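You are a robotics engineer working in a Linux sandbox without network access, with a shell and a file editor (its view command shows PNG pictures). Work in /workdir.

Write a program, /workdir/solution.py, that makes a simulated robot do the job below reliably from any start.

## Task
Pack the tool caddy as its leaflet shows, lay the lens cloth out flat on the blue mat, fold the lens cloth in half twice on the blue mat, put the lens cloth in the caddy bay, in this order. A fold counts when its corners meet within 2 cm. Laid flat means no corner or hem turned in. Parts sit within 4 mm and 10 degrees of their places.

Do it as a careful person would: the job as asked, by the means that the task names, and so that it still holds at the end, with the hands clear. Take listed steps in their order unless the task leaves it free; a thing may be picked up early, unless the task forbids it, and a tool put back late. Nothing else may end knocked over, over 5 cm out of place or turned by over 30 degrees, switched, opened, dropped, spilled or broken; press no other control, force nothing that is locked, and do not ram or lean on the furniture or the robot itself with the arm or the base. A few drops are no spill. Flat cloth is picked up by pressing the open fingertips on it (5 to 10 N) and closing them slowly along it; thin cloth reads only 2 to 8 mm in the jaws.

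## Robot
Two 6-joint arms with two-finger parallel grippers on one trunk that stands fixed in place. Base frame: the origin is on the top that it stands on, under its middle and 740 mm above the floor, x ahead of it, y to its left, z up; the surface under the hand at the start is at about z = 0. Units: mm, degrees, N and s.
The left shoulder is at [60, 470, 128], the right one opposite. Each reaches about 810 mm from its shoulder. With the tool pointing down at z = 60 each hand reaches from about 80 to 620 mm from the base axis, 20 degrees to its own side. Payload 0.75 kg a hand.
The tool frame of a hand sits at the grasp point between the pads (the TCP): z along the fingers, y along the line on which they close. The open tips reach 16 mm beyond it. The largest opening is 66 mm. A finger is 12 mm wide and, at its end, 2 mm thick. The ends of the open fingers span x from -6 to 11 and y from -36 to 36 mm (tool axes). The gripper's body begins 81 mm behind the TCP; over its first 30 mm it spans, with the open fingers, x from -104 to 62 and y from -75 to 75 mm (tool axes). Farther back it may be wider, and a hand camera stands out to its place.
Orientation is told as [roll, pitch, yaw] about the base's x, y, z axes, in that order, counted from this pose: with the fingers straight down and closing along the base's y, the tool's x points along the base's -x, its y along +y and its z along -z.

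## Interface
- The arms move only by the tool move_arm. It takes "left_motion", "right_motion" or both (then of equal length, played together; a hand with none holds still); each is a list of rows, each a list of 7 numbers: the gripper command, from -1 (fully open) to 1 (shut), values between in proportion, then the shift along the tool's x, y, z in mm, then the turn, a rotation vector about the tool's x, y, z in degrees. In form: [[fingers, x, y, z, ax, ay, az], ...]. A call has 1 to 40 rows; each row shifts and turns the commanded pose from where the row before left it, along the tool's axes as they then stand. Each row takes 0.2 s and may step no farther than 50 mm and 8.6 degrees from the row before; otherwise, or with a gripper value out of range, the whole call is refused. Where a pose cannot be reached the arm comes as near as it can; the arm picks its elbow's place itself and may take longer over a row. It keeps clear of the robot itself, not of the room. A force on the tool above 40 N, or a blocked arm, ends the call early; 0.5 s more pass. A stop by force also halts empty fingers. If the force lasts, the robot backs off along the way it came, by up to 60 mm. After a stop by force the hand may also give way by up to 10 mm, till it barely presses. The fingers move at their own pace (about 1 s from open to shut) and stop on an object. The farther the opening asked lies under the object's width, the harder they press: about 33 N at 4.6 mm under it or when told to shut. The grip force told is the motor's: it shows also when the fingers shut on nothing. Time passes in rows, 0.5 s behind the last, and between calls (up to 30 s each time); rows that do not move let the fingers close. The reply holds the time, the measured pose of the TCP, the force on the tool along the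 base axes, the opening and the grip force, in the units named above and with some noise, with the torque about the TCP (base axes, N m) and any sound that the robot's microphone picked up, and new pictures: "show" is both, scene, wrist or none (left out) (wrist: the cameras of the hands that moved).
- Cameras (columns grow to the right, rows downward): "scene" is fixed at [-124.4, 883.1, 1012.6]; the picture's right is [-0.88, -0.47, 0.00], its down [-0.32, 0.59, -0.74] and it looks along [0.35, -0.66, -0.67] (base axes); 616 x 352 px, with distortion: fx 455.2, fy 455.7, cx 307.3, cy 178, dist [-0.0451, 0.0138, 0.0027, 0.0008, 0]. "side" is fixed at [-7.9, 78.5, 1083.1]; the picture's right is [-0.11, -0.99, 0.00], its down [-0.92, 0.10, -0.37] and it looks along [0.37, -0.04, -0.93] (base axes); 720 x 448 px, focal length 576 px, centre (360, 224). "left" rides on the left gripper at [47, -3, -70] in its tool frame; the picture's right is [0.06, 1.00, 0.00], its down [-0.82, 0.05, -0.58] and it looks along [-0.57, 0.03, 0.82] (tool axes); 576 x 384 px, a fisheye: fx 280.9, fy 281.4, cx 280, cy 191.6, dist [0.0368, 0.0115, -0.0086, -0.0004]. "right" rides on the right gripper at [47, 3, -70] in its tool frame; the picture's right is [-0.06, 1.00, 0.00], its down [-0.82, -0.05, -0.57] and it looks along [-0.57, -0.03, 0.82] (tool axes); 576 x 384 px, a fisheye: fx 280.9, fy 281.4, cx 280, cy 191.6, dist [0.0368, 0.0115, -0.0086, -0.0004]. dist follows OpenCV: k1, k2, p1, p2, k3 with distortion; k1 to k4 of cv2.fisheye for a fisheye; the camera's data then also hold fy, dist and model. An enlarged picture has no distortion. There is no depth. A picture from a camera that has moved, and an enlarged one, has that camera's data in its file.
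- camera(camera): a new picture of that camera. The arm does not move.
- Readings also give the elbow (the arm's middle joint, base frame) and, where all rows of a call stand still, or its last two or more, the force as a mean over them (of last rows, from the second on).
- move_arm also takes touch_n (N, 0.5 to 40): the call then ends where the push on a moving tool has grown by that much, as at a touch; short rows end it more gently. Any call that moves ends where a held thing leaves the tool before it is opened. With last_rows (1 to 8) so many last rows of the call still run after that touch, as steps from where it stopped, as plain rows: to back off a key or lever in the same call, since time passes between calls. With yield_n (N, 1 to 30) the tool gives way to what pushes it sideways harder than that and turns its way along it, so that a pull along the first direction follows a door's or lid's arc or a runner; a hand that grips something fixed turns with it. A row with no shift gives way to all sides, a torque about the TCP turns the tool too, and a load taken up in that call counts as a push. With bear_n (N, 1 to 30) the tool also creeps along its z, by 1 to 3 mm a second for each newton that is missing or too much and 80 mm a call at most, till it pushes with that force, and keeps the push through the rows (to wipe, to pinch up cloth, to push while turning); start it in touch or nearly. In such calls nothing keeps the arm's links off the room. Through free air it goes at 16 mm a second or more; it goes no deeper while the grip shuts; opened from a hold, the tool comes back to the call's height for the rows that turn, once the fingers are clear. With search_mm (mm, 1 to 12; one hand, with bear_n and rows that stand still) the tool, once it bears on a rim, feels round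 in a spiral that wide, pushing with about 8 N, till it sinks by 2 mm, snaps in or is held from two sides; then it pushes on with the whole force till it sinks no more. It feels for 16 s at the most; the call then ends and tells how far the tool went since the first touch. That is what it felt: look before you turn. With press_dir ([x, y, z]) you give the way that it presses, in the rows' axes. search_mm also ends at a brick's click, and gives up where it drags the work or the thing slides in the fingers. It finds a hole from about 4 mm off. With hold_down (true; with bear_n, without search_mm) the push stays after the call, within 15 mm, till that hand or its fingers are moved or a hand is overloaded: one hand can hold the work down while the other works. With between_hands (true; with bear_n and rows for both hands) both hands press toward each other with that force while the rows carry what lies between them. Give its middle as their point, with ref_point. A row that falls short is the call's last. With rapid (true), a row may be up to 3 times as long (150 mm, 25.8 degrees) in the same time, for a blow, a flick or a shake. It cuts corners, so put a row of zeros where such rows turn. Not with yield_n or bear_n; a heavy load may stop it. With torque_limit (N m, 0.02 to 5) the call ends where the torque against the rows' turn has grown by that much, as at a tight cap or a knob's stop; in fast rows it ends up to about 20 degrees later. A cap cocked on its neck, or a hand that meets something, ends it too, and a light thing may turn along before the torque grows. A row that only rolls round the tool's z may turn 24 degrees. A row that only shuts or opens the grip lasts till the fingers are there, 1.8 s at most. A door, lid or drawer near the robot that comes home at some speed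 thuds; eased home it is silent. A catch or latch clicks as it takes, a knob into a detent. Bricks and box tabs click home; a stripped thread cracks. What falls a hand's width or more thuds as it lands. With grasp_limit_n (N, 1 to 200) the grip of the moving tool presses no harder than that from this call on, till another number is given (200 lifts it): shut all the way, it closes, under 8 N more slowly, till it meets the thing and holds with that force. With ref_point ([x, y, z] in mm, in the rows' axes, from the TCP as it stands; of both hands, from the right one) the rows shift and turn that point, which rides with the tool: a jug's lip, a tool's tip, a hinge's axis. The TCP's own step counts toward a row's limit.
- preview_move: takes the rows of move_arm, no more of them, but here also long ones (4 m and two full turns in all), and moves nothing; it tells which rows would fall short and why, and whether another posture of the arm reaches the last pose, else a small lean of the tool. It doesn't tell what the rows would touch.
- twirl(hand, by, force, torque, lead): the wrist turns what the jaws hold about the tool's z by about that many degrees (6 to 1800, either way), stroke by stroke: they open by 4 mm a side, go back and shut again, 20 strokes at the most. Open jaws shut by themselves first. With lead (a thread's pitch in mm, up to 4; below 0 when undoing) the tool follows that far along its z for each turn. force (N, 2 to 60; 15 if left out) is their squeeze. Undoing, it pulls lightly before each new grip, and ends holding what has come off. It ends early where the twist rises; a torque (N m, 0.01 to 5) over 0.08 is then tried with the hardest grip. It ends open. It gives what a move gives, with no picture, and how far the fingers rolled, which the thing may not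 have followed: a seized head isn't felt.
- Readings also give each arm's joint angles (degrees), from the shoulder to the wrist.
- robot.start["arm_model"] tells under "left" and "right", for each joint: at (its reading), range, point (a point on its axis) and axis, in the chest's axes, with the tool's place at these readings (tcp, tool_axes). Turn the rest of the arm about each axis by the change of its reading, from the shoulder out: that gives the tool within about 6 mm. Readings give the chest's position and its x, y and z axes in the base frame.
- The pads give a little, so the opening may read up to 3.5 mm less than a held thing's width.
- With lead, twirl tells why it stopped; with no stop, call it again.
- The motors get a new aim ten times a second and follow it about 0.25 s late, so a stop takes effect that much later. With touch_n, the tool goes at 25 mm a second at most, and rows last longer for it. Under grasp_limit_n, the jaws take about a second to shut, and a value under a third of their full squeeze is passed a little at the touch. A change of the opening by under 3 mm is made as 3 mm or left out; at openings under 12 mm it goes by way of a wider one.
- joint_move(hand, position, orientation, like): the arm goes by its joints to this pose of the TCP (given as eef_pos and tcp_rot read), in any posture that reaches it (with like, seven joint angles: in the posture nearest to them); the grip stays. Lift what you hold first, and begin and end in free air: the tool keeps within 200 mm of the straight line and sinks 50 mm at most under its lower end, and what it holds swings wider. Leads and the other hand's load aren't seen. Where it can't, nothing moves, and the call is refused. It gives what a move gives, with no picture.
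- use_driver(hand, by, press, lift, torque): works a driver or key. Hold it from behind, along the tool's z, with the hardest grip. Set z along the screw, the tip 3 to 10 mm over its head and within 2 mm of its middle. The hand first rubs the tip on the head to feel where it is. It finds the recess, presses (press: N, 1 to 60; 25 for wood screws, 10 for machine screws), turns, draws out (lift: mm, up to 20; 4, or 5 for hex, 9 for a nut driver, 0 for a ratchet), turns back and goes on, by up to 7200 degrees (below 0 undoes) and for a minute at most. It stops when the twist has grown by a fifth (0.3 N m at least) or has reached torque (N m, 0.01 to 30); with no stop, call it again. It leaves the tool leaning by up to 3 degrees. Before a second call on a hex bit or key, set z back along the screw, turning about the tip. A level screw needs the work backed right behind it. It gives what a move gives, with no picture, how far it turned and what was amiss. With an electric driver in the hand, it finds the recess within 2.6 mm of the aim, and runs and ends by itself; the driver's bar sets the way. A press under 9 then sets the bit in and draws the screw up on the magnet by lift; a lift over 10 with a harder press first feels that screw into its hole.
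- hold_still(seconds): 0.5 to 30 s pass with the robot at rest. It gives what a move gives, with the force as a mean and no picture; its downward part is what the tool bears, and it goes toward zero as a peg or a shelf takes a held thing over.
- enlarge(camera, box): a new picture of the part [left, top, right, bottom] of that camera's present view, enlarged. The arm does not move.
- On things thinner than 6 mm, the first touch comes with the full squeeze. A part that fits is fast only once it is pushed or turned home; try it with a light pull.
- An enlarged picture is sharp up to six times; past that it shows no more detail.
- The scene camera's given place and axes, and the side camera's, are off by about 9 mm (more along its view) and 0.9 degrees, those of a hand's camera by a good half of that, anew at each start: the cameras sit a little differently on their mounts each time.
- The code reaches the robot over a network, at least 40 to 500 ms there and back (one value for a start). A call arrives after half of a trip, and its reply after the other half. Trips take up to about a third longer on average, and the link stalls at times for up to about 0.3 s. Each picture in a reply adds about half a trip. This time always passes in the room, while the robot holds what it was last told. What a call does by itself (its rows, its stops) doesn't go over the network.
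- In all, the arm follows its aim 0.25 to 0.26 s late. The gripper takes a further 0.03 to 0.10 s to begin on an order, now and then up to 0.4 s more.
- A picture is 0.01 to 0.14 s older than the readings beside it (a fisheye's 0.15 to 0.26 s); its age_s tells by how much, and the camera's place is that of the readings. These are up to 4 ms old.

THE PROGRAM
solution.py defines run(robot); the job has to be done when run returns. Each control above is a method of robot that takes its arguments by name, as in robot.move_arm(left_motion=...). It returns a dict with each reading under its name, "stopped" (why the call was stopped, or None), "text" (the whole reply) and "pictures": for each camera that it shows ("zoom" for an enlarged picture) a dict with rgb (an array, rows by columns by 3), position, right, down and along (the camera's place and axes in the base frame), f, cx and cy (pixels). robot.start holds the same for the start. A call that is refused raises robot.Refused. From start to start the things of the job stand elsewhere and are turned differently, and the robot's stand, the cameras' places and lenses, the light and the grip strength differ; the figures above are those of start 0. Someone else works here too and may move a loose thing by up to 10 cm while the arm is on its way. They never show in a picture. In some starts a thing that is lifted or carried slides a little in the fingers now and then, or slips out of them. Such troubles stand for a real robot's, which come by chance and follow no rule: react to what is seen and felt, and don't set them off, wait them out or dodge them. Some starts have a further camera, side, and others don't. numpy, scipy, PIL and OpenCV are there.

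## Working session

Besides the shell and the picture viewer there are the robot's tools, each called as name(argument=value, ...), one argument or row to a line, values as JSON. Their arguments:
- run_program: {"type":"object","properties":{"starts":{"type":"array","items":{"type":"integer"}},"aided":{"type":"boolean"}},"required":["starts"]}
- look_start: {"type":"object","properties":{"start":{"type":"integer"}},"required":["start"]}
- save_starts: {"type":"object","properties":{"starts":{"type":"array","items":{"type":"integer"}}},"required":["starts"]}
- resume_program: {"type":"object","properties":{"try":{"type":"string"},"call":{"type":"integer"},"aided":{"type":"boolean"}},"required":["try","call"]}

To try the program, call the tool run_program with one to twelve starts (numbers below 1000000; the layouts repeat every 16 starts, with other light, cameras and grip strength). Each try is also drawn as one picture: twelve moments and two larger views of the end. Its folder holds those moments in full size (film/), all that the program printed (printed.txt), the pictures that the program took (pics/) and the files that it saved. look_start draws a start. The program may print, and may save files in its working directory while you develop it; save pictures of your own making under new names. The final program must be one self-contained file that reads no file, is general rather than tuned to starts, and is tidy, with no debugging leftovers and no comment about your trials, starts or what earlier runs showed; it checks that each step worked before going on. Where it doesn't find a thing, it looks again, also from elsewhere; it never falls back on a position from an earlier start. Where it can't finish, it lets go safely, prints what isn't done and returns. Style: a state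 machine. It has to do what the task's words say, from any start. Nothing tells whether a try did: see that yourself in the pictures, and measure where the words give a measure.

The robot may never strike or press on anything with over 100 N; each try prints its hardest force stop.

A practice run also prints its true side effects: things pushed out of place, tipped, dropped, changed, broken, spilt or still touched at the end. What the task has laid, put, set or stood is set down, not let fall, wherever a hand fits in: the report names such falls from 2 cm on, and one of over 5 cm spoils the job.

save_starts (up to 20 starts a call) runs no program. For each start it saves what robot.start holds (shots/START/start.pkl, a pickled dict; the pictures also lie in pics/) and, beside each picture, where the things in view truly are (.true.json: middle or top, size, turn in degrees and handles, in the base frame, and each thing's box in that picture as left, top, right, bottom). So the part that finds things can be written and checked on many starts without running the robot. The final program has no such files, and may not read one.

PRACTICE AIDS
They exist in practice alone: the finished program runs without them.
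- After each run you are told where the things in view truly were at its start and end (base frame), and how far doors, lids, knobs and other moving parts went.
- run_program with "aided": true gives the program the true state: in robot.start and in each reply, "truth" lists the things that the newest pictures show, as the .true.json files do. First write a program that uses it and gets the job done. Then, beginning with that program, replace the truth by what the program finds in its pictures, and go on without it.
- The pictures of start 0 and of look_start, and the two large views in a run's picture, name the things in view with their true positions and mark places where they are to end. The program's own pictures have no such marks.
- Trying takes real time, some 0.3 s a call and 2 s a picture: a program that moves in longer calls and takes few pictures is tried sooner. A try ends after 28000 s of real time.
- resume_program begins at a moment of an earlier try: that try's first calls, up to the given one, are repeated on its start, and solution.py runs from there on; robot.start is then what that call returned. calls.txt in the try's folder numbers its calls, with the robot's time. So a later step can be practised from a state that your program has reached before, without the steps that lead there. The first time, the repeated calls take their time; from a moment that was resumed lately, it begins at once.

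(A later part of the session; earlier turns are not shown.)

```bash
cd /workdir; cat src/h_outline.py
```

```text
# ---------------------------------------------------------------- seeing the cloth

CLOTH, LAYER = 240.0, 2.0


def fit_rectangle(points, pose, half, give=0.0, doubt=20.0):
    """Pose and half sizes of the rectangle, near a given one, whose sides meet most of the points.

    Its sizes may change by about give, and its turn by about doubt.
    """
    change = np.zeros(5)
    prior = np.diag(1 / np.array([50.0, 50.0, doubt, give + 1e-3, give + 1e-3]) ** 2)
    for scale in (16, 16, 10, 6, 4, 3, 2, 2):
        local = apply(inverse(pose @ upright(*change[:3])), points)[:, :2]
        excess = np.abs(local) - half - change[3:]
        across = np.eye(2)[excess.argmax(1)]
        normals, errors = across * np.sign(local), excess.max(1)
        slopes = np.c_[normals, np.radians(local[:, 0] * normals[:, 1] - local[:, 1] * normals[:, 0]), across]
        weights = 0.1 / (1 + (errors / np.where(errors > 0, 2 * scale, scale)) ** 2) ** 2
        change += np.linalg.solve(prior + slopes.T @ (slopes * weights[:, None]),
                                  slopes.T @ (weights * errors) - prior @ change)
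    return pose @ upright(*change[:3]), half + change[3:]


def best_rectangle(points, half, give, guesses):
    def misfit(fit):
        local = apply(inverse(fit[0]), points)[:, :2]
        return np.minimum(np.abs((np.abs(local) - fit[1]).max(1)), 8).mean()

    return min((fit_rectangle(points, guess, half, give) for guess in guesses), key=misfit)


@dataclass
class Corner:
    pose: np.ndarray        # where the two hems meet, with x along one of them
    side: int               # the other hem runs to the left of that (1) or to the right (-1)
    missing: float          # how far the cloth stays away from that place

    @property
    def point(self):
        return self.pose[:3, 3]

    def inward(self, along, across):
        return apply(self.pose, (along, across * self.side, 0))


class Outline:
    """What the cloth covers round a place, as seen from above in some pictures."""

    def __init__(self, pictures, middle, reach, height, solids=(), cell=1.25):
        self.low, self.cell, self.height = np.asarray(middle[:2]) - reach, cell, height
        ticks = np.arange(0, 2 * reach, cell)
        points = level(self.low + grid(ticks, ticks), height)
        coarse = level(self.low + cell + grid(ticks[::3], ticks[::3]), height)
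        cover = np.full(len(points), np.nan)
        for picture in pictures:
            eye = picture.camera[:3, 3]
            hidden = hidden_by(solids, eye, coarse, 4).reshape(len(ticks[::3]), -1)
            hidden = hidden.repeat(3, 0).repeat(3, 1)[:len(ticks), :len(ticks)].ravel()
            seen = picture.shows(points) & (unit(eye - points)[:, 2] > 0.4) & ~hidden
            cover = np.fmin(cover, np.where(seen, sample(picture.colours["yellow"], picture.project(points)), np.nan))
        cover = cover.reshape(len(ticks), -1)
        unseen = np.isnan(cover)
        nearest = ndimage.distance_transform_edt(unseen, return_distances=False, return_indices=True)
        mask = self._largest(cover[tuple(nearest)] > 0.5, ~unseen)
        self.area = mask.sum() * cell ** 2
        depths = ndimage.distance_transform_edt(mask) - ndimage.distance_transform_edt(~mask)
        self.depths = (depths * cell).astype(np.float32)
        rim = mask & ~ndimage.binary_erosion(mask)
        sure = ndimage.binary_erosion(~unseen, iterations=2)
        self.points = points[(rim & sure).ravel()]
        self.in_view = len(self.points) / max(1, rim.sum())
        self.middle = points[mask.ravel()].mean(0) if mask.any() else points.mean(0)

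    @staticmethod
    def _largest(mask, seen):
        """The patch of which most was seen, with the dark lines between its folds closed."""
        mask = cv2.morphologyEx(mask.astype(np.uint8), cv2.MORPH_CLOSE, np.ones((5, 5), np.uint8))
        labels, count = ndimage.label(mask)
        sizes = np.bincount(labels[seen], minlength=count + 2)[1:]
        return ndimage.binary_fill_holes(labels == sizes.argmax() + 1)

    def depth(self, points):
        """How far inside the outline points lie; below zero outside."""
        return sample(self.depths, ((np.asarray(points)[..., :2] - self.low) / self.cell)[..., ::-1])

    def edge(self, start, way):
        """Where the outline is left on the way out from a point."""
        line = start + np.arange(0, 300, 0.5)[:, None] * way
        return line[(self.depth(line) < 0).argmax()]

    def corner(self, way, side, near=None):
        """The corner from which the cloth spreads along the heading way and to one side of it."""
        points = self.points
        if near is not None:
            points = points[np.linalg.norm(points - near, axis=1) < 60]
        if len(points) < 20:
            return None
        tip = points[(points @ about_z(way + 45 * side)[:, 0]).argmin()]
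        to_middle = upright(CLOTH / 2, side * CLOTH / 2)
        square, _ = best_rectangle(points[np.linalg.norm(points - tip, axis=1) < 50], np.full(2, CLOTH / 2), 0.0,
                                   [upright(*tip[:2], way + turned, self.height) @ to_middle for turned in (0, -25, 25)])
        pose = square @ inverse(to_middle)
        return Corner(pose, side, max(0.0, -float(self.depth(pose[:3, 3]))))

    def rectangle(self, half, give=0.0):
        """Pose and half sizes of the rectangle that fits best."""
        return best_rectangle(self.points, np.array(half), give,
                              [upright(*self.middle[:2], yaw, self.height) for yaw in span(45, 15)])
```

```bash
cd /workdir; cat src/c_robot.py
```

```text
# ---------------------------------------------------------------- the robot

UPPER_ARM, FOREARM, HAND_LENGTH, ELBOW_OFFSET = 305.9, 300.0, 199.7, 11.22
JOINT_LOW = np.array([-170.0, -100.0, 15.0, -80.0, 8.0, -168.0])
JOINT_HIGH = np.array([170.0, 68.0, 172.0, 80.0, 123.0, 168.0])
WIDEST, FULL_STRETCH = 66.0, 588.0
CAMERA_PLACE = np.array([47.0, 0.0, -70.0])

# A finger in tool axes, with y counted outward from its gripping face.
TIP = np.array([3.9, 0.0, 15.0])
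TIP_NEAR, TIP_FAR = np.array([8.86, 1.62, 15.0]), np.array([-1.03, -0.1, 15.0])
RISE_NEAR, RISE_FAR = np.array([0.2, 0.446, -1.0]), np.array([-0.363, 0.103, -1.0])
FINGER = [
    Solid([(near[0] if a else far[0], near[1] if b else far[1], near[2])
           for near, far in ((TIP_NEAR + d * RISE_NEAR, TIP_FAR + d * RISE_FAR) for d in (0, 80))
           for a in (0, 1) for b in (0, 1)]),
    Solid(np.vstack([grid((-20, 19), (6, 27), (-35,)), grid((-26, 29), (7, 33), (-47,)),
                     grid((-30, 29), (9, 40), (-65,)), grid((-30, 20), (9, 42), (-81,))])),
]
# The rest of the hand: the fingers' rail, the block on its back, the camera and the wrist.
HAND_BOXES = (((-25, 25), (-75, 75), (-108, -81)), ((-104, -20), (-27, 27), (-135, -81)),
              ((30, 62), (-17, 17), (-100, -64)), ((-32, 32), (-36, 36), (-215, -100)))
HAND = [block(*box, spacing=500) for box in HAND_BOXES]
HAND_POINTS = np.vstack([grid(*(np.linspace(a, b, int((b - a) / 15) + 2) for a, b in box)) for box in HAND_BOXES])


def finger_frames(opening):
    return [frame((0, sign * opening / 2, 0), np.diag([1.0, sign, 1.0])) for sign in (-1, 1)]


def hand_points(tool, opening):
    """Points all over a hand at a pose."""
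    fingers = [apply(place, solid.points[::2]) for place in finger_frames(opening) for solid in FINGER]
    return apply(tool, np.vstack(fingers + [HAND_POINTS]))


def hand_solids(tool, opening):
    fingers = [solid.placed(tool @ place) for place in finger_frames(opening) for solid in FINGER]
    return fingers + [solid.placed(tool) for solid in HAND]


def hand_gap(tool, opening, large, small=()):
    """Least distance from a hand to large and to small solids."""
    near = [solid for solid in small if solid.distance(tool[None, :3, 3])[0] < 150]
    points = hand_points(tool, opening)
    gap = clearance(points, [*large, *near])
    if near:
        gap = min(gap, clearance(np.vstack([solid.points for solid in near]), hand_solids(tool, opening)))
    return gap


def fingers_at(point, yaw, lean=0.0, roll=0.0, opening=0.0):
    """Tool pose with the fingertips' middle over a point and their lowest corner at its height.

    The fingers lean toward where the camera looks, and roll to the left of that.
    """
    ahead = about_z(yaw)[:, 0]
    rotation = turn(ahead * roll) @ hand_pose((0, 0, 0), yaw, ahead[:2] * lean)[:3, :3]
    lift = 5 * abs(rotation[2, 0]) + opening / 2 * abs(rotation[2, 1])
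    return frame(point + lift * UP - rotation @ TIP, rotation)


def gaze(target, distance, yaw, ahead=0.0, aside=0.0, slant=42.0):
    """Tool pose from which the hand's camera sees a target, slant degrees off the fingers' line.

    The fingers lean by ahead toward where the camera looks, and by aside to the left of that.
    """
    rotation = hand_pose((0, 0, 0), yaw, about_z(yaw) @ (ahead, aside, 0))[:3, :3]
    sight = about_y(-slant)[:, 2]
    return frame(target - rotation @ (distance * sight + CAMERA_PLACE), rotation)


def forward(shoulder, joints, lengths=(UPPER_ARM, FOREARM)):
    """Tool pose at the six joint angles, from the waist to the wrist's twist."""
    waist = about_z(joints[0])
    forearm = waist @ about_y(joints[1] + joints[2])
    hand = forearm @ about_z(joints[3]) @ about_y(joints[4]) @ about_z(joints[5])
    elbow = shoulder + lengths[0] * (waist @ about_y(joints[1] + ELBOW_OFFSET))[:, 2]
    return frame(elbow + lengths[1] * forearm[:, 2] + HAND_LENGTH * hand[:, 2], hand)


def backward(shoulder, pose, lengths=(UPPER_ARM, FOREARM)):
    """Joint angles for a tool pose, elbow up. Out of reach, the arm is stretched toward it."""
    wrist = pose[:3, 3] - HAND_LENGTH * pose[:3, 2] - shoulder
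    reach = np.linalg.norm(wrist)
    slope = np.degrees(np.arctan2(np.hypot(wrist[0], wrist[1]), wrist[2]))
    upper, fore = (np.degrees(np.arccos(np.clip((a * a + reach ** 2 - b * b) / (2 * a * reach), -1, 1)))
                   for a, b in (lengths, lengths[::-1]))
    hand = (about_z(heading(wrist)) @ about_y(slope + fore)).T @ pose[:3, :3]
    return np.array([heading(wrist), slope - upper - ELBOW_OFFSET, upper + fore + ELBOW_OFFSET,
                     heading(hand[:, 2]), tilt_of(hand), heading((-hand[2, 0], hand[2, 1]))])


def loads(joints):
    """Rough torque of the arm's own weight on each joint, in N m."""
    upper, fore = np.radians([joints[1] + ELBOW_OFFSET, joints[1] + joints[2]])
    roll, pitch = np.radians(joints[3:5])
    hand = np.sin(fore) * np.cos(pitch) + np.cos(fore) * np.cos(roll) * np.sin(pitch)
    elbow = 3.5 * np.sin(fore) + 0.7 * hand
    on_pitch = np.sin(fore) * np.cos(roll) * np.cos(pitch) + np.cos(fore) * np.sin(pitch)
    on_roll = -np.sin(fore) * np.sin(roll) * np.sin(pitch)
    return np.array([0, elbow + 6.3 * np.sin(upper), elbow, 0.7 * on_roll, 0.7 * on_pitch, 0])


class Calibration:
    """Kalman filter over what the readings leave out, and over the places of caddy and mat.

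    An arm's errors are its joint offsets, the shift and tilt of its foot, the shift and turn of
    its camera's mount, the sag of its joints under load, and the lengths of its two links.
    """

    ARM_GUESS = np.r_[np.zeros(20), -0.45, -0.48, 0.0, 0.4, 1.0]
    ARM_SPREAD = np.r_[1.0, 0.7, 0.7, 2.5, 2.5, 3.0, 5, 5, 2, 0.3, 0.3, 5, 5, 5, 0.45, 0.45, 0.45,
                       0.001, 0.05, 0.1, 0.3, 0.3, 0.001, 1.0, 1.0]
    WOBBLE = np.array([0.4, 0.4, 0.4, 0.1, 0.1, 0.1])

    def __init__(self, start):
        size = len(self.ARM_SPREAD)
        self.part = {"right": slice(0, size), "left": slice(size, 2 * size),
                     "caddy": slice(2 * size, 2 * size + 3), "mat": slice(2 * size + 3, 2 * size + 6)}
        self.state = np.r_[self.ARM_GUESS, self.ARM_GUESS, np.zeros(6)]
        self.covariance = np.diag(np.r_[self.ARM_SPREAD, self.ARM_SPREAD, np.ones(6)] ** 2)
        self.shoulder, self.mount = {}, {}
        for side in ("left", "right"):
            self.shoulder[side] = np.add(start["arm_model"][side]["point"][1], start["chest position"])
            data = start["pictures"][side]
            axes = Rotation.from_matrix(np.c_[data["right"], data["down"], data["along"]])
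            self.mount[side] = inverse(read_pose(start, side)) @ frame(data["position"], axes.as_matrix())

    def _arm(self, side, state=None):
        errors = (self.state if state is None else state)[self.part[side]]
        foot = frame(self.shoulder[side] + errors[6:9], turn(np.r_[errors[9:11], 0]))
        return errors[:6], errors[17:23], foot, errors[23:25] + (UPPER_ARM, FOREARM)

    def tool(self, side, joints, state=None):
        """Where the tool truly is when the joints read so."""
        offsets, sag, foot, lengths = self._arm(side, state)
        return foot @ forward(0.0, joints + offsets + sag * loads(joints + offsets), lengths)

    def joints(self, side, tool):
        """What the joints must read for the tool to truly be at a pose."""
        offsets, sag, foot, lengths = self._arm(side)
        joints = backward(0.0, inverse(foot) @ tool, lengths)
        return joints - sag * loads(joints) - offsets

    def camera_in_tool(self, side, state=None):
        errors = (self.state if state is None else state)[self.part[side]]
        return frame(self.mount[side][:3, 3] + errors[11:14], turn(errors[14:17]) @ self.mount[side][:3, :3])

    def place(self, name, state=None):
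        return upright(*(self.state if state is None else state)[self.part[name]])

    def put(self, name, pose, spread=(12.0, 12.0, 3.0)):
        """Forgets where a thing was and takes it to be near a pose."""
        part = self.part[name]
        self.state[part] = pose[0, 3], pose[1, 3], yaw_of(pose)
        self.covariance[part, :] = self.covariance[:, part] = 0
        self.covariance[part, part] = np.diag(np.square(spread))

    def loosen(self, name, spread):
        """Allows for a thing having been nudged."""
        self.covariance[self.part[name], self.part[name]] += np.diag(np.square(spread))

    def refresh(self, picture):
        picture.tool = self.tool(picture.side, picture.joints)
        picture.camera = picture.tool @ self.camera_in_tool(picture.side)

    def expect(self, picture, thing):
        """Expected pose of a thing in a picture, its covariance, and its slopes to the state.

        The thing is "caddy", "mat", "fingers", or a pose that is taken as exact.
        """
        self.refresh(picture)

        def seen(state, wobble=np.zeros(6)):
            mount = self.camera_in_tool(picture.side, state)
            if isinstance(thing, str) and thing == "fingers":
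                return inverse(mount @ step(0.1 * wobble))
            target = self.place(thing, state) if isinstance(thing, str) else thing
            return inverse(self.tool(picture.side, picture.joints, state) @ step(wobble) @ mount) @ target

        now = seen(self.state)
        slopes = np.stack([step_between(now, seen(self.state + 0.01 * axis)) / 0.01
                           for axis in np.eye(len(self.state))], 1)
        noise = np.stack([step_between(now, seen(self.state, axis)) for axis in np.diag(self.WOBBLE)], 1)
        return picture.camera @ now, slopes @ self.covariance @ slopes.T + noise @ noise.T, slopes

    def learn(self, fit, spread, slopes):
        gain = self.covariance @ slopes.T @ np.linalg.inv(spread)
        self.state = self.state + gain @ fit.change
        self.covariance = self.covariance - gain @ (spread - fit.spread) @ gain.T


def read_pose(reply, side):
    rotation = Rotation.from_euler("xyz", reply[side + "_tcp_rot"], degrees=True).as_matrix()
    return frame(reply[side + "_eef_pos"], rotation @ POINTING_DOWN)


class Friction:
    """How far each joint's command must lead it to move it, either way. Learnt on the go."""

    BASE = np.array([[-0.11, -0.68, -0.2, -0.1, -0.22, -0.1], [0.11, 0.26, 0.08, 0.1, 0.24, 0.1]])
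    PER_LOAD = np.array([[0, -0.25, -0.18, 0, 0, 0], [0, -0.07, 0.0, 0, 0, 0]])

    def __init__(self):
        self.learnt = np.zeros((2, 6))

    def lead(self, joints, ways):
        """Leads for joints that turn down (-1), rest (0) or turn up (1)."""
        down, up = self.BASE + self.PER_LOAD * loads(joints) + self.learnt
        return (up + down) / 2 + ways * np.maximum(up - down, 0) / 2

    def learn(self, wanted, reached, ways):
        for row, way in enumerate((-1, 1)):
            self.learnt[row] += 0.2 * (ways == way) * np.clip(wanted - reached, -0.4, 0.4)
        self.learnt = np.clip(self.learnt, -1.2, 1.2)


class Arm:
    """One arm, moved in true poses."""

    def __init__(self, robot, calibration, side):
        self.robot, self.calibration, self.side = robot, calibration, side
        self.shoulder = calibration.shoulder[side]
        self.friction = Friction()
        self.grip = -1.0
        self.read(robot.start)
        self.lose_aim()

    def read(self, reply):
        self.joints = backward(self.shoulder, read_pose(reply, self.side))
        self.opening = reply[self.side + "_grip_width"]
        self.squeeze = reply[self.side + "_grip_force"]
        self.force = np.array(reply.get(self.side + "_mean force") or reply[self.side + "_force"])

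    @property
    def pose(self):
        return self.calibration.tool(self.side, self.joints)

    @property
    def tip(self):
        return apply(self.pose, TIP)

    @property
    def solids(self):
        return hand_solids(self.pose, self.opening)

    def reaches(self, pose):
        joints = self.calibration.joints(self.side, pose)
        return bool((joints >= JOINT_LOW).all() and (joints <= JOINT_HIGH).all())

    def stretch(self, pose):
        """Distance from the shoulder to the wrist."""
        return np.linalg.norm(pose[:3, 3] - HAND_LENGTH * pose[:3, 2] - self.shoulder)

    def at_ease(self, pose):
        return self.stretch(pose) < FULL_STRETCH and self.reaches(pose)

    def foot_gap(self, pose, opening):
        """About how much nearer to its own foot the arm would still let the hand come."""
        balls = apply(pose, np.array([(0, 20 + opening / 2, -32), (0, -20 - opening / 2, -32), (-10, 0, -180)]))
        offsets = balls - level([self.shoulder] * 3, 0) - np.minimum(balls[:, 2:], 45) * UP
        return (np.linalg.norm(offsets, axis=1) - (138, 138, 212)).min()

    def eased(self, pose):
        """The pose, leaning outward or inward about the fingertips as far as it takes to reach it."""
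        tip = apply(pose, TIP)
        axis = np.cross(unit((tip - self.shoulder) * (1, 1, 0)), UP)
        leaning = (frame(tip, turn(axis * angle) @ pose[:3, :3]) @ frame(-TIP)
                   for angle in sorted(span(44, 2), key=abs))
        return next(filter(self.at_ease, leaning), pose)

    def twist(self, pose):
        return self.calibration.joints(self.side, pose)[5]

    def set_opening(self, width):
        self.grip = float(np.clip(1 - 2 * width / WIDEST, -1, 1))

    def lose_aim(self):
        """After a stop, the arm's command is only known to be near where the arm is."""
        self.aim, self.lost = self.joints.copy(), True

    def reset_aim(self):
        """Gives the arm a known command again."""
        aim = self.joints + self.friction.lead(self.joints, 0)
        pose = forward(self.shoulder, aim)
        angles = Rotation.from_matrix(pose[:3, :3] @ POINTING_DOWN).as_euler("xyz", degrees=True)
        try:
            reply = self.robot.joint_move(hand=self.side, position=pose[:3, 3].tolist(), orientation=angles.tolist())
        except self.robot.Refused:
            return
        self.read(reply)
        self.aim, self.lost = aim, bool(reply["stopped"])

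    def _polar(self, pose):
        """Bearing, radius, height, lean and twist of a pose, as seen from the shoulder."""
        offset = pose[:3, 3] - self.shoulder
        hand = about_z(-heading(offset)) @ pose[:3, :3]
        axis = np.cross(-UP, hand[:, 2])
        lean = unit(axis) * np.degrees(np.arctan2(np.linalg.norm(axis), -hand[2, 2]))
        twist = yaw_of(POINTING_DOWN @ turn(-lean) @ hand)
        twist += 360 * round((self.twist(pose) - twist) / 360)
        return np.r_[heading(offset), np.hypot(*offset[:2]), offset[2], lean, twist]

    def line(self, start, end, pace, swing=False, count=None):
        """Poses from start to end, pace apart: straight, or swinging round the shoulder."""
        a, b = self._polar(start), self._polar(end)
        length = max(np.linalg.norm(end[:3, 3] - start[:3, 3]), swing * abs(b[0] - a[0]) * 5)
        turning = np.linalg.norm(b[3:] - a[3:]) + abs(b[0] - a[0]) * swing
        poses = []
        for share in np.linspace(0, 1, (count or int(max(length / pace, turning / 7)) + 1) + 1)[1:]:
            c = a + share * (b - a)
            position = self.shoulder + about_z(c[0]) @ (c[1], 0, c[2])
            if not swing:
                position = start[:3, 3] + share * (end[:3, 3] - start[:3, 3])
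            bearing = about_z(heading(position - self.shoulder))
            poses.append(frame(position, bearing @ turn(c[3:6]) @ POINTING_DOWN @ about_z(c[6])))
        return poses

    def routes(self, start, end, pace):
        """Ways of swinging from start to end: the direct one, then others that keep nearer the shoulder."""
        offsets = [(pose[:3, 3] - self.shoulder) * (1, 1, 0) for pose in (start, end)]
        for pull in (0, 70, 140, 220):
            most = max(250.0, max(map(np.linalg.norm, offsets)) - pull)
            inner = [self.eased(moved(pose, unit(offset) * min(0.0, most - np.linalg.norm(offset)))) if pull else pose
                     for pose, offset in zip((start, end), offsets)]
            corners = [start, *inner, end]
            yield [pose for a, b in zip(corners, corners[1:]) if not np.allclose(a, b)
                   for pose in self.line(a, b, pace, swing=True)] or [end]

    def through(self, poses, pace, swing=False):
        corners = [self.pose] + list(poses)
        return [pose for a, b in zip(corners, corners[1:]) for pose in self.line(a, b, pace, swing)]

    @property
    def stiffness(self):
        """Force in N with which the tool presses for each mm that it is sent into the table."""
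        return min(5.0, 3.5e5 / np.sum((self.pose[:2, 3] - self.shoulder[:2]) ** 2))

    def aims(self, poses, relax=True):
        """Joint commands that lead the arm along the poses; relaxed, it ends without any lead."""
        anchor, ways, aims = self.joints.copy(), np.zeros(6), []
        for pose in poses:
            joints = np.clip(self.calibration.joints(self.side, pose), JOINT_LOW - 2, JOINT_HIGH + 2)
            turning = np.abs(joints - anchor) > 0.04
            ways = np.where(turning, np.sign(joints - anchor), ways)
            anchor = np.where(turning, joints, anchor)
            aims.append(joints + self.friction.lead(joints, ways))
        self.wanted = joints, ways
        return aims + [aims[-1]] * 2 + [joints + self.friction.lead(joints, 0 if relax else ways)]

    def rows(self, start, end, count):
        poses = [forward(self.shoulder, joints) for joints in np.linspace(start, end, count + 1)]
        return np.array([step_between(a, b) for a, b in zip(poses, poses[1:])])

    def picture(self, reply):
        tool = self.pose
        return Picture(reply["pictures"][self.side], self.side, self.joints, self.opening, tool,
                       tool @ self.calibration.camera_in_tool(self.side))


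class Body:
    """Both arms, and the calls that move them."""

    def __init__(self, robot):
        self.robot = robot
        self.calibration = Calibration(robot.start)
        self.left, self.right = (Arm(robot, self.calibration, side) for side in ("left", "right"))
        self.reply = robot.start

    def play(self, aims, look=False, grips=None, **options):
        """Plays joint commands, a list for each arm, together. Tells whether they ran through."""
        rows = {arm: [] for arm in aims}
        last = {arm: arm.aim for arm in aims}
        for index in range(max(map(len, aims.values()))):
            goal = {arm: path[min(index, len(path) - 1)] for arm, path in aims.items()}
            for count in itertools.count(1):
                pieces = {arm: arm.rows(last[arm], goal[arm], count) for arm in aims}
                if all((np.linalg.norm(piece.reshape(-1, 2, 3), axis=2) < (45.0, 8.0)).all() for piece in pieces.values()):
                    break
            for arm in aims:
                if grips and arm in grips:
                    arm.grip = float(grips[arm][min(index, len(grips[arm]) - 1)])
                rows[arm] += [[arm.grip] + row for row in pieces[arm].round(5).tolist()]
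            last = goal
        total = len(next(iter(rows.values())))
        for first in range(0, total, 40):
            call = {arm.side + "_motion": rows[arm][first:first + 40] for arm in aims}
            if look and first + 40 >= total:
                call["show"] = "wrist"
            self.take(self.robot.move_arm(**call, **options))
            if self.reply["stopped"] or "out of reach" in self.reply["text"]:
                for arm in aims:
                    arm.lose_aim()
                return False
        for arm in aims:
            arm.aim = last[arm]
        return True

    def take(self, reply):
        self.reply = reply
        self.left.read(reply)
        self.right.read(reply)

    def follow(self, paths, look=False, free=True, **options):
        """Leads each arm along its poses. In free air, the outcome teaches it its friction."""
        for arm in paths:
            if free and arm.lost:
                arm.reset_aim()
        done = self.play({arm: arm.aims(poses, free) for arm, poses in paths.items()}, look, **options)
        for arm in paths:
            if done and free and not arm.lost:
                arm.friction.learn(arm.wanted[0], arm.joints, arm.wanted[1])
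        return done

    def move(self, arm, *poses, pace=25.0, swing=False, **options):
        return self.follow({arm: arm.through(poses, pace, swing)}, **options)

    def settle(self, arm, pose, across=0.5, along=1.0, angle=0.4, tries=6):
        """Corrects the tool's pose in small moves until it is as close as asked."""
        for _ in range(tries + 1):
            shift = pose[:3, 3] - arm.pose[:3, 3]
            twist = np.linalg.norm(step_between(arm.pose, pose)[3:])
            if np.hypot(*shift[:2]) < across and abs(shift[2]) < along and twist < angle:
                return True
            if not self.move(arm, pose, pace=8):
                break
        return False

    def wait(self, arm, rows=1, **options):
        return self.play({arm: [arm.aim] * rows}, **options)

    def grip(self, arms, width, rows=3, **options):
        """Moves the fingers evenly to a width, and gives them the time to get there."""
        starts = {arm: arm.grip for arm in arms}
        for arm in arms:
            arm.set_opening(width)
        grips = {arm: np.linspace(starts[arm], arm.grip, rows + 1)[1:] for arm in arms}
        return self.play({arm: [arm.aim] * (rows + 2) for arm in arms}, grips=grips, **options)

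    def look(self, arm):
        """A picture from the arm's camera, with the arm at rest."""
        while arm.side not in self.reply.get("pictures", ()) or self.reply is self.robot.start:
            self.wait(arm, look=True)
        picture = arm.picture(self.reply)
        self.reply = {**self.reply, "pictures": {name: data for name, data in self.reply["pictures"].items()
                                                 if name != arm.side}}
        return picture
```

```bash
cd /workdir; for s in 35 40 42; do echo == $s; grep -v why runs/036_start$s/say.txt | awk '/>> fold_once/{p=1} />> stow/{p=0} p' | grep -v "press\|state\|plan" | cut -c1-170; done
```

```text
== 35
[223] >> fold_once
[227]     lead r 234,15,49 o37.2 F-1,-3,0 l 448,3,50 o36.8 F-4,5,-2 | 476,240,3 239,247,7 222,6,3 465,-10,3 open 0.99 top 9
[227]     fitted [-2.   0.6] G28 aside -12
[227]     fitted [ 2.3 -3.2] G28 aside 12
[232]     lead r 235,34,15 o1.9 F0,1,-1 l 453,19,19 o1.9 F-2,2,-1 | 478,236,3 242,247,6 223,34,14 460,19,17 open 0.92 top 29
[232]     pinch r at 234,33,2 G28 o1.9 l at 452,18,2 G28 o1.9
[233]     lead r 236,38,63 o1.9 F2,6,1 l 453,36,65 o1.9 F4,-7,1 | 461,124,3 228,122,6 224,37,61 461,36,63 open 0.51 top 75
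[234]     lead r 230,102,14 o1.9 F0,-2,0 l 447,101,12 o1.9 F2,-1,-1 | 460,124,3 227,122,6 218,100,12 455,100,11 open 0.48 top 24
[235]     lead r 229,120,42 o25.8 F3,11,0 l 447,120,46 o25.4 F2,-1,0 | 461,124,3 227,122,3 220,121,16 455,109,23 open 0.52 top 23
[238]     lead r 228,81,52 o12.0 F0,-4,-1 | 461,124,3 227,122,3 220,121,16 455,109,23 open 0.52 top 23
[243]     lead r 228,108,50 o65.7 F0,2,0 | 461,124,3 227,122,3 221,126,14 455,108,23 open 0.52 top 23
[246]     lead l 447,81,50 o11.5 F-1,1,-1 | 461,124,3 227,122,3 221,126,14 455,108,23 open 0.52 top 23
[251]     lead l 447,107,49 o65.9 F-2,1,0 | 461,124,3 227,122,3 221,127,14 462,121,14 open 0.52 top 17
[252]     under 227,122,3 459,121,3
[252] << fold_once  t=745 cpu=3.9
[252] >> check_first_fold
[255]   overview area 0.528 in view 1.00 | true 461,125,3 227,123,3 221,128,14 462,122,14 open 0.52 top 17
[255] << check_first_fold shape 336,71 -0.3 [247.3 125.2] t=761 cpu=0.9
[255] >> fold_twice
[259]     lead l 455,109,52 o40.9 F-5,3,-2 r 454,20,53 o36.8 F-5,-6,-2 | 461,125,3 227,123,3 221,128,14 462,122,14 open 0.52 top 17
[259]     fitted [1.  0.5] G25 aside 18
[259]     fitted [1.5 4.5] G28 aside -12
[264]     lead l 429,108,19 o0.6 F0,0,-1 r 436,27,23 o2.1 F-1,-1,0 | 438,124,3 227,123,3 221,127,14 429,128,17 open 0.48 top 27
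[264]     pinch l at 436,108,2 G25 o0.6 r at 435,26,2 G28 o2.1
[265]     lead l 455,110,49 o40.7 F0,0,0 | 448,122,3 227,123,3 221,127,14 450,122,10 open 0.49 top 27
[265]     fitted [-13.   -3.4] G29 aside 18
[270]     lead l 410,103,22 o1.9 F-1,0,-2 | 415,122,15 227,123,3 221,127,14 413,120,34 open 0.45 top 34
[270]     pinch l at 419,104,2 G29 o1.9
[271]     lead l 412,106,44 o1.9 F2,-4,0 r 411,24,43 o1.9 F2,3,0 | 418,124,38 227,123,3 221,127,14 414,123,56 open 0.42 top 56
[273]     lead l 237,103,20 o1.9 F0,0,0 r 228,23,17 o1.9 F0,1,0 | 246,118,13 227,123,3 222,133,10 240,119,32 open 0.25 top 32
[274]     lead l 218,102,48 o25.4 F1,-2,-1 r 208,23,44 o25.6 F0,2,0 | 230,120,16 227,123,3 222,133,10 206,123,1 open 0.27 top 25
[278]     lead l 254,101,52 o11.5 F1,0,0 | 230,120,16 227,123,3 222,133,10 206,123,1 open 0.27 top 25
[283]     lead l 227,103,52 o65.7 F1,-1,-1 | 218,120,13 227,123,3 222,133,10 206,124,1 open 0.27 top 26
[285]     lead l 248,22,53 o11.8 F-3,4,-2 | 218,120,13 227,123,3 222,133,10 206,124,1 open 0.27 top 26
[290]     lead l 223,24,52 o65.9 F-1,0,-1 | 213,118,10 227,123,3 222,135,11 206,125,1 open 0.27 top 20
[291]     under 217,128,4 210,10,4
[291] << fold_twice  t=859 cpu=1.4
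[291] >> check_second_fold
[293]   overview area 0.272 in view 1.00 | true 212,118,10 226,123,3 221,135,11 205,125,1 open 0.27 top 20
[293] << check_second_fold shape 268,69 0.1 [120.5 129.1] t=871 cpu=0.4
== 40
[232] >> fold_once
[235]     lead r 235,8,47 o37.0 F1,3,0 l 442,17,51 o37.0 F4,-6,1 | 459,257,5 219,245,8 223,-1,4 457,8,3 open 0.97 top 14
[235]     fitted [-1.5  2. ] G28 aside -12
[235]     fitted [ 0. -4.] G28 aside 12
[240]     lead r 233,28,18 o2.2 F-1,-2,-1 l 442,32,17 o2.0 F1,-1,-1 | 460,254,4 220,245,8 222,27,17 450,32,25 open 0.91 top 34
[240]     pinch r at 233,28,2 G28 o2.2 l at 442,33,2 G28 o2.0
[241]     lead r 231,34,63 o2.2 F3,5,0 l 438,32,63 o2.0 F-1,0,0 | 459,124,4 224,114,8 220,32,62 446,32,71 open 0.52 top 80
[242]     lead r 233,95,13 o2.2 F-1,-5,-1 l 443,101,11 o2.0 F4,-4,0 | 459,124,6 223,114,7 222,93,12 452,100,19 open 0.48 top 36
[243]     lead r 231,113,44 o26.0 F3,7,1 l 441,118,45 o25.5 F-2,4,-2 | 460,124,3 223,115,4 221,103,16 452,116,20 open 0.51 top 20
[247]     lead r 234,73,51 o12.0 F1,0,1 | 460,124,3 223,115,4 221,103,16 452,116,20 open 0.51 top 20
[252]     lead r 232,100,53 o65.8 F-1,-6,0 | 460,124,3 223,115,4 221,109,15 452,117,20 open 0.51 top 20
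[255]     lead l 442,77,50 o11.5 F-5,5,-2 | 460,124,3 223,115,4 221,109,15 452,117,20 open 0.51 top 20
[260]     lead l 441,104,50 o65.8 F-3,2,-2 | 461,124,3 223,115,4 221,109,15 459,115,13 open 0.51 top 15
[261]     under 225,115,3 457,120,3
[261] << fold_once  t=830 cpu=4.0
[261] >> check_first_fold
[264]   overview area 0.524 in view 1.00 | true 461,124,3 223,115,4 221,109,15 459,115,13 open 0.51 top 15
[264] << check_first_fold shape 337,57 1.4 [247.4 122.6] t=846 cpu=0.8
[264] >> fold_twice
[268]     lead l 455,101,52 o40.8 F2,-2,0 r 454,11,52 o36.8 F-6,-4,-2 | 461,124,3 223,115,4 221,109,15 459,115,13 open 0.51 top 15
[268]     fitted [1.  1.5] G25 aside 18
[268]     fitted [1.9 4.5] G28 aside -12
[273]     lead l 428,102,19 o2.2 F-1,0,-1 r 438,16,21 o9.0 F0,0,-1 | 430,119,25 225,109,4 227,100,15 430,117,26 open 0.45 top 28
[273]     pinch l at 435,102,2 G25 o2.2 r at 437,16,2 G28 o9.0
[274]     lead r 456,17,48 o37.0 F7,6,1 | 431,119,25 225,109,4 227,100,15 430,117,27 open 0.47 top 29
[274]     fitted [-8.5  0.8] G32 aside -12
[279]     lead r 426,16,21 o8.0 F-2,0,-2 | 431,119,26 225,109,4 227,101,15 431,117,28 open 0.44 top 36
[279]     pinch r at 425,16,2 G32 o8.0
[280]     lead r 446,17,52 o41.0 F5,5,0 | 431,119,26 225,109,4 227,101,15 431,117,28 open 0.46 top 31
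[280]     fitted [-11.   -1.8] G36 aside -12
[285]     lead r 409,15,21 o2.2 F-1,0,0 | 431,118,27 225,109,4 227,101,15 431,116,28 open 0.42 top 33
[285]     pinch r at 410,14,2 G36 o2.2
[286]     lead l 412,99,41 o2.2 F3,-3,0 r 414,11,43 o2.2 F1,1,0 | 414,116,46 225,109,4 227,101,15 414,114,48 open 0.41 top 54
[288]     lead l 234,92,18 o2.2 F-2,0,-1 r 238,2,17 o2.2 F2,7,0 | 237,108,23 225,109,2 226,107,3 237,106,25 open 0.23 top 29
[289]     lead l 217,93,48 o26.0 F2,-3,0 r 219,1,46 o25.8 F0,0,-1 | 211,102,20 225,109,3 227,106,8 202,101,7 open 0.26 top 23
[293]     lead l 255,91,52 o12.0 F-1,-1,0 | 211,102,20 225,109,3 227,106,8 202,101,7 open 0.26 top 23
[298]     lead l 230,93,53 o66.0 F0,0,0 | 203,102,12 225,109,3 226,107,6 201,101,2 open 0.26 top 23
[300]     lead l 251,0,53 o11.5 F1,-3,0 | 203,102,12 225,109,3 226,107,6 201,101,2 open 0.26 top 23
[305]     lead l 224,2,53 o66.0 F-1,4,-2 | 202,100,12 225,109,4 226,106,6 199,98,1 open 0.26 top 22
[306]     under 218,112,4 213,-7,4
[306] << fold_twice  t=960 cpu=1.5
[306] >> check_second_fold
[307]   overview area 0.270 in view 1.00 | true 201,100,12 224,109,4 225,106,6 199,98,1 open 0.26 top 22
[307] << check_second_fold shape 269,47 4.0 [124.5 124.3] t=965 cpu=0.2
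== 42
[313] >> fold_once
[317]     lead l 229,-49,51 o36.5 F0,1,0 r 432,-34,49 o37.4 F3,4,1 | 439,207,3 211,186,6 216,-59,4 447,-42,3 open 0.94 top 14
[317]     fitted [-3.  -0.1] G28 aside -12
[317]     fitted [ 1.1 -3. ] G28 aside 12
[322]     lead l 225,-33,21 o2.0 F0,-5,0 r 432,-18,23 o1.7 F-4,-5,-2 | 440,202,3 207,180,6 215,-32,16 445,-18,33 open 0.91 top 33
[322]     pinch l at 225,-33,2 G28 o2.0 r at 432,-17,2 G28 o1.7
[323]     lead l 217,-12,66 o2.0 F0,-1,0 r 424,-13,65 o1.7 F-4,-4,-2 | 440,91,3 209,70,6 208,-11,61 437,-13,75 open 0.55 top 75
[324]     lead l 221,48,14 o2.0 F-1,2,-1 r 428,66,13 o1.7 F-4,-6,-1 | 441,91,3 208,70,5 213,49,9 440,64,24 open 0.48 top 24
[325]     lead l 221,66,48 o25.8 F0,3,-2 r 428,83,48 o26.4 F3,4,0 | 441,91,3 208,70,4 211,51,13 443,77,13 open 0.50 top 18
[329]     lead l 225,26,51 o11.9 F1,-2,-1 | 441,91,3 208,70,4 211,51,13 443,77,13 open 0.50 top 18
[334]     lead l 222,53,51 o65.8 F-1,3,-2 | 441,91,3 208,70,4 207,61,14 442,76,15 open 0.50 top 18
[336]     lead l 432,46,50 o12.5 F2,-1,-1 | 441,91,3 208,70,4 207,61,14 442,76,15 open 0.50 top 18
[341]     lead l 428,73,51 o65.5 F1,-2,0 | 442,91,3 208,70,4 207,60,14 444,72,8 open 0.50 top 18
[342]     under 220,68,3 436,89,3
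[342] << fold_once  t=881 cpu=3.1
[342] >> check_first_fold
[344]   overview area 0.507 in view 1.00 | true 441,91,3 207,70,4 206,60,14 443,72,8 open 0.50 top 18
[344] << check_first_fold shape 322,14 3.8 [243.8 120.9] t=890 cpu=0.9
[344] >> fold_twice
[347]     lead l 434,67,54 o40.6 F-3,2,-1 r 439,-23,48 o37.4 F-4,-4,-2 | 441,91,3 207,70,4 206,60,14 443,72,8 open 0.50 top 18
[347]     fitted [3.7 4.8] G25 aside 18
[347]     fitted [-0.8 -3.6] G28 aside -12
[352]     lead l 412,69,17 o2.0 F-1,0,-1 r 418,-27,19 o2.6 F6,5,0 | 414,86,25 207,70,3 208,58,15 413,70,19 open 0.44 top 34
[352]     pinch l at 418,70,2 G25 o2.0 r at 418,-28,2 G28 o2.6
[353]     lead l 393,64,39 o2.0 F-2,3,-2 r 398,-26,41 o2.6 F3,4,0 | 393,81,47 207,70,3 208,58,15 393,65,41 open 0.40 top 56
[355]     lead l 222,52,16 o2.0 F0,-1,-1 r 219,-45,17 o2.6 F0,2,0 | 225,70,23 207,70,3 205,64,4 223,54,18 open 0.22 top 31
[356]     lead l 204,52,46 o25.8 F-1,0,-2 r 201,-43,46 o25.5 F2,4,0 | 172,62,17 207,70,4 205,63,9 166,46,12 open 0.28 top 21
[360]     lead l 243,51,52 o11.9 F0,1,-1 | 172,62,17 207,70,4 205,63,9 166,46,12 open 0.28 top 21
[365]     lead l 215,52,53 o65.8 F0,4,-2 | 171,63,2 207,70,4 205,64,7 165,46,8 open 0.28 top 21
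[368]     lead l 240,-46,53 o11.9 F0,-1,-1 | 171,63,2 207,70,4 205,64,7 165,46,8 open 0.28 top 21
[373]     lead l 213,-45,52 o66.1 F0,2,-1 | 167,59,3 207,70,4 205,64,7 165,46,8 open 0.29 top 19
[374]     under 206,68,4 202,-51,4
[374] << fold_twice  t=974 cpu=1.5
[374] >> check_second_fold
[375]   overview area 0.289 in view 1.00 | true 167,59,3 207,70,4 205,64,7 165,46,8 open 0.29 top 19
[375] << check_second_fold shape 239,6 8.3 [133.  124.4] t=978 cpu=0.2
```

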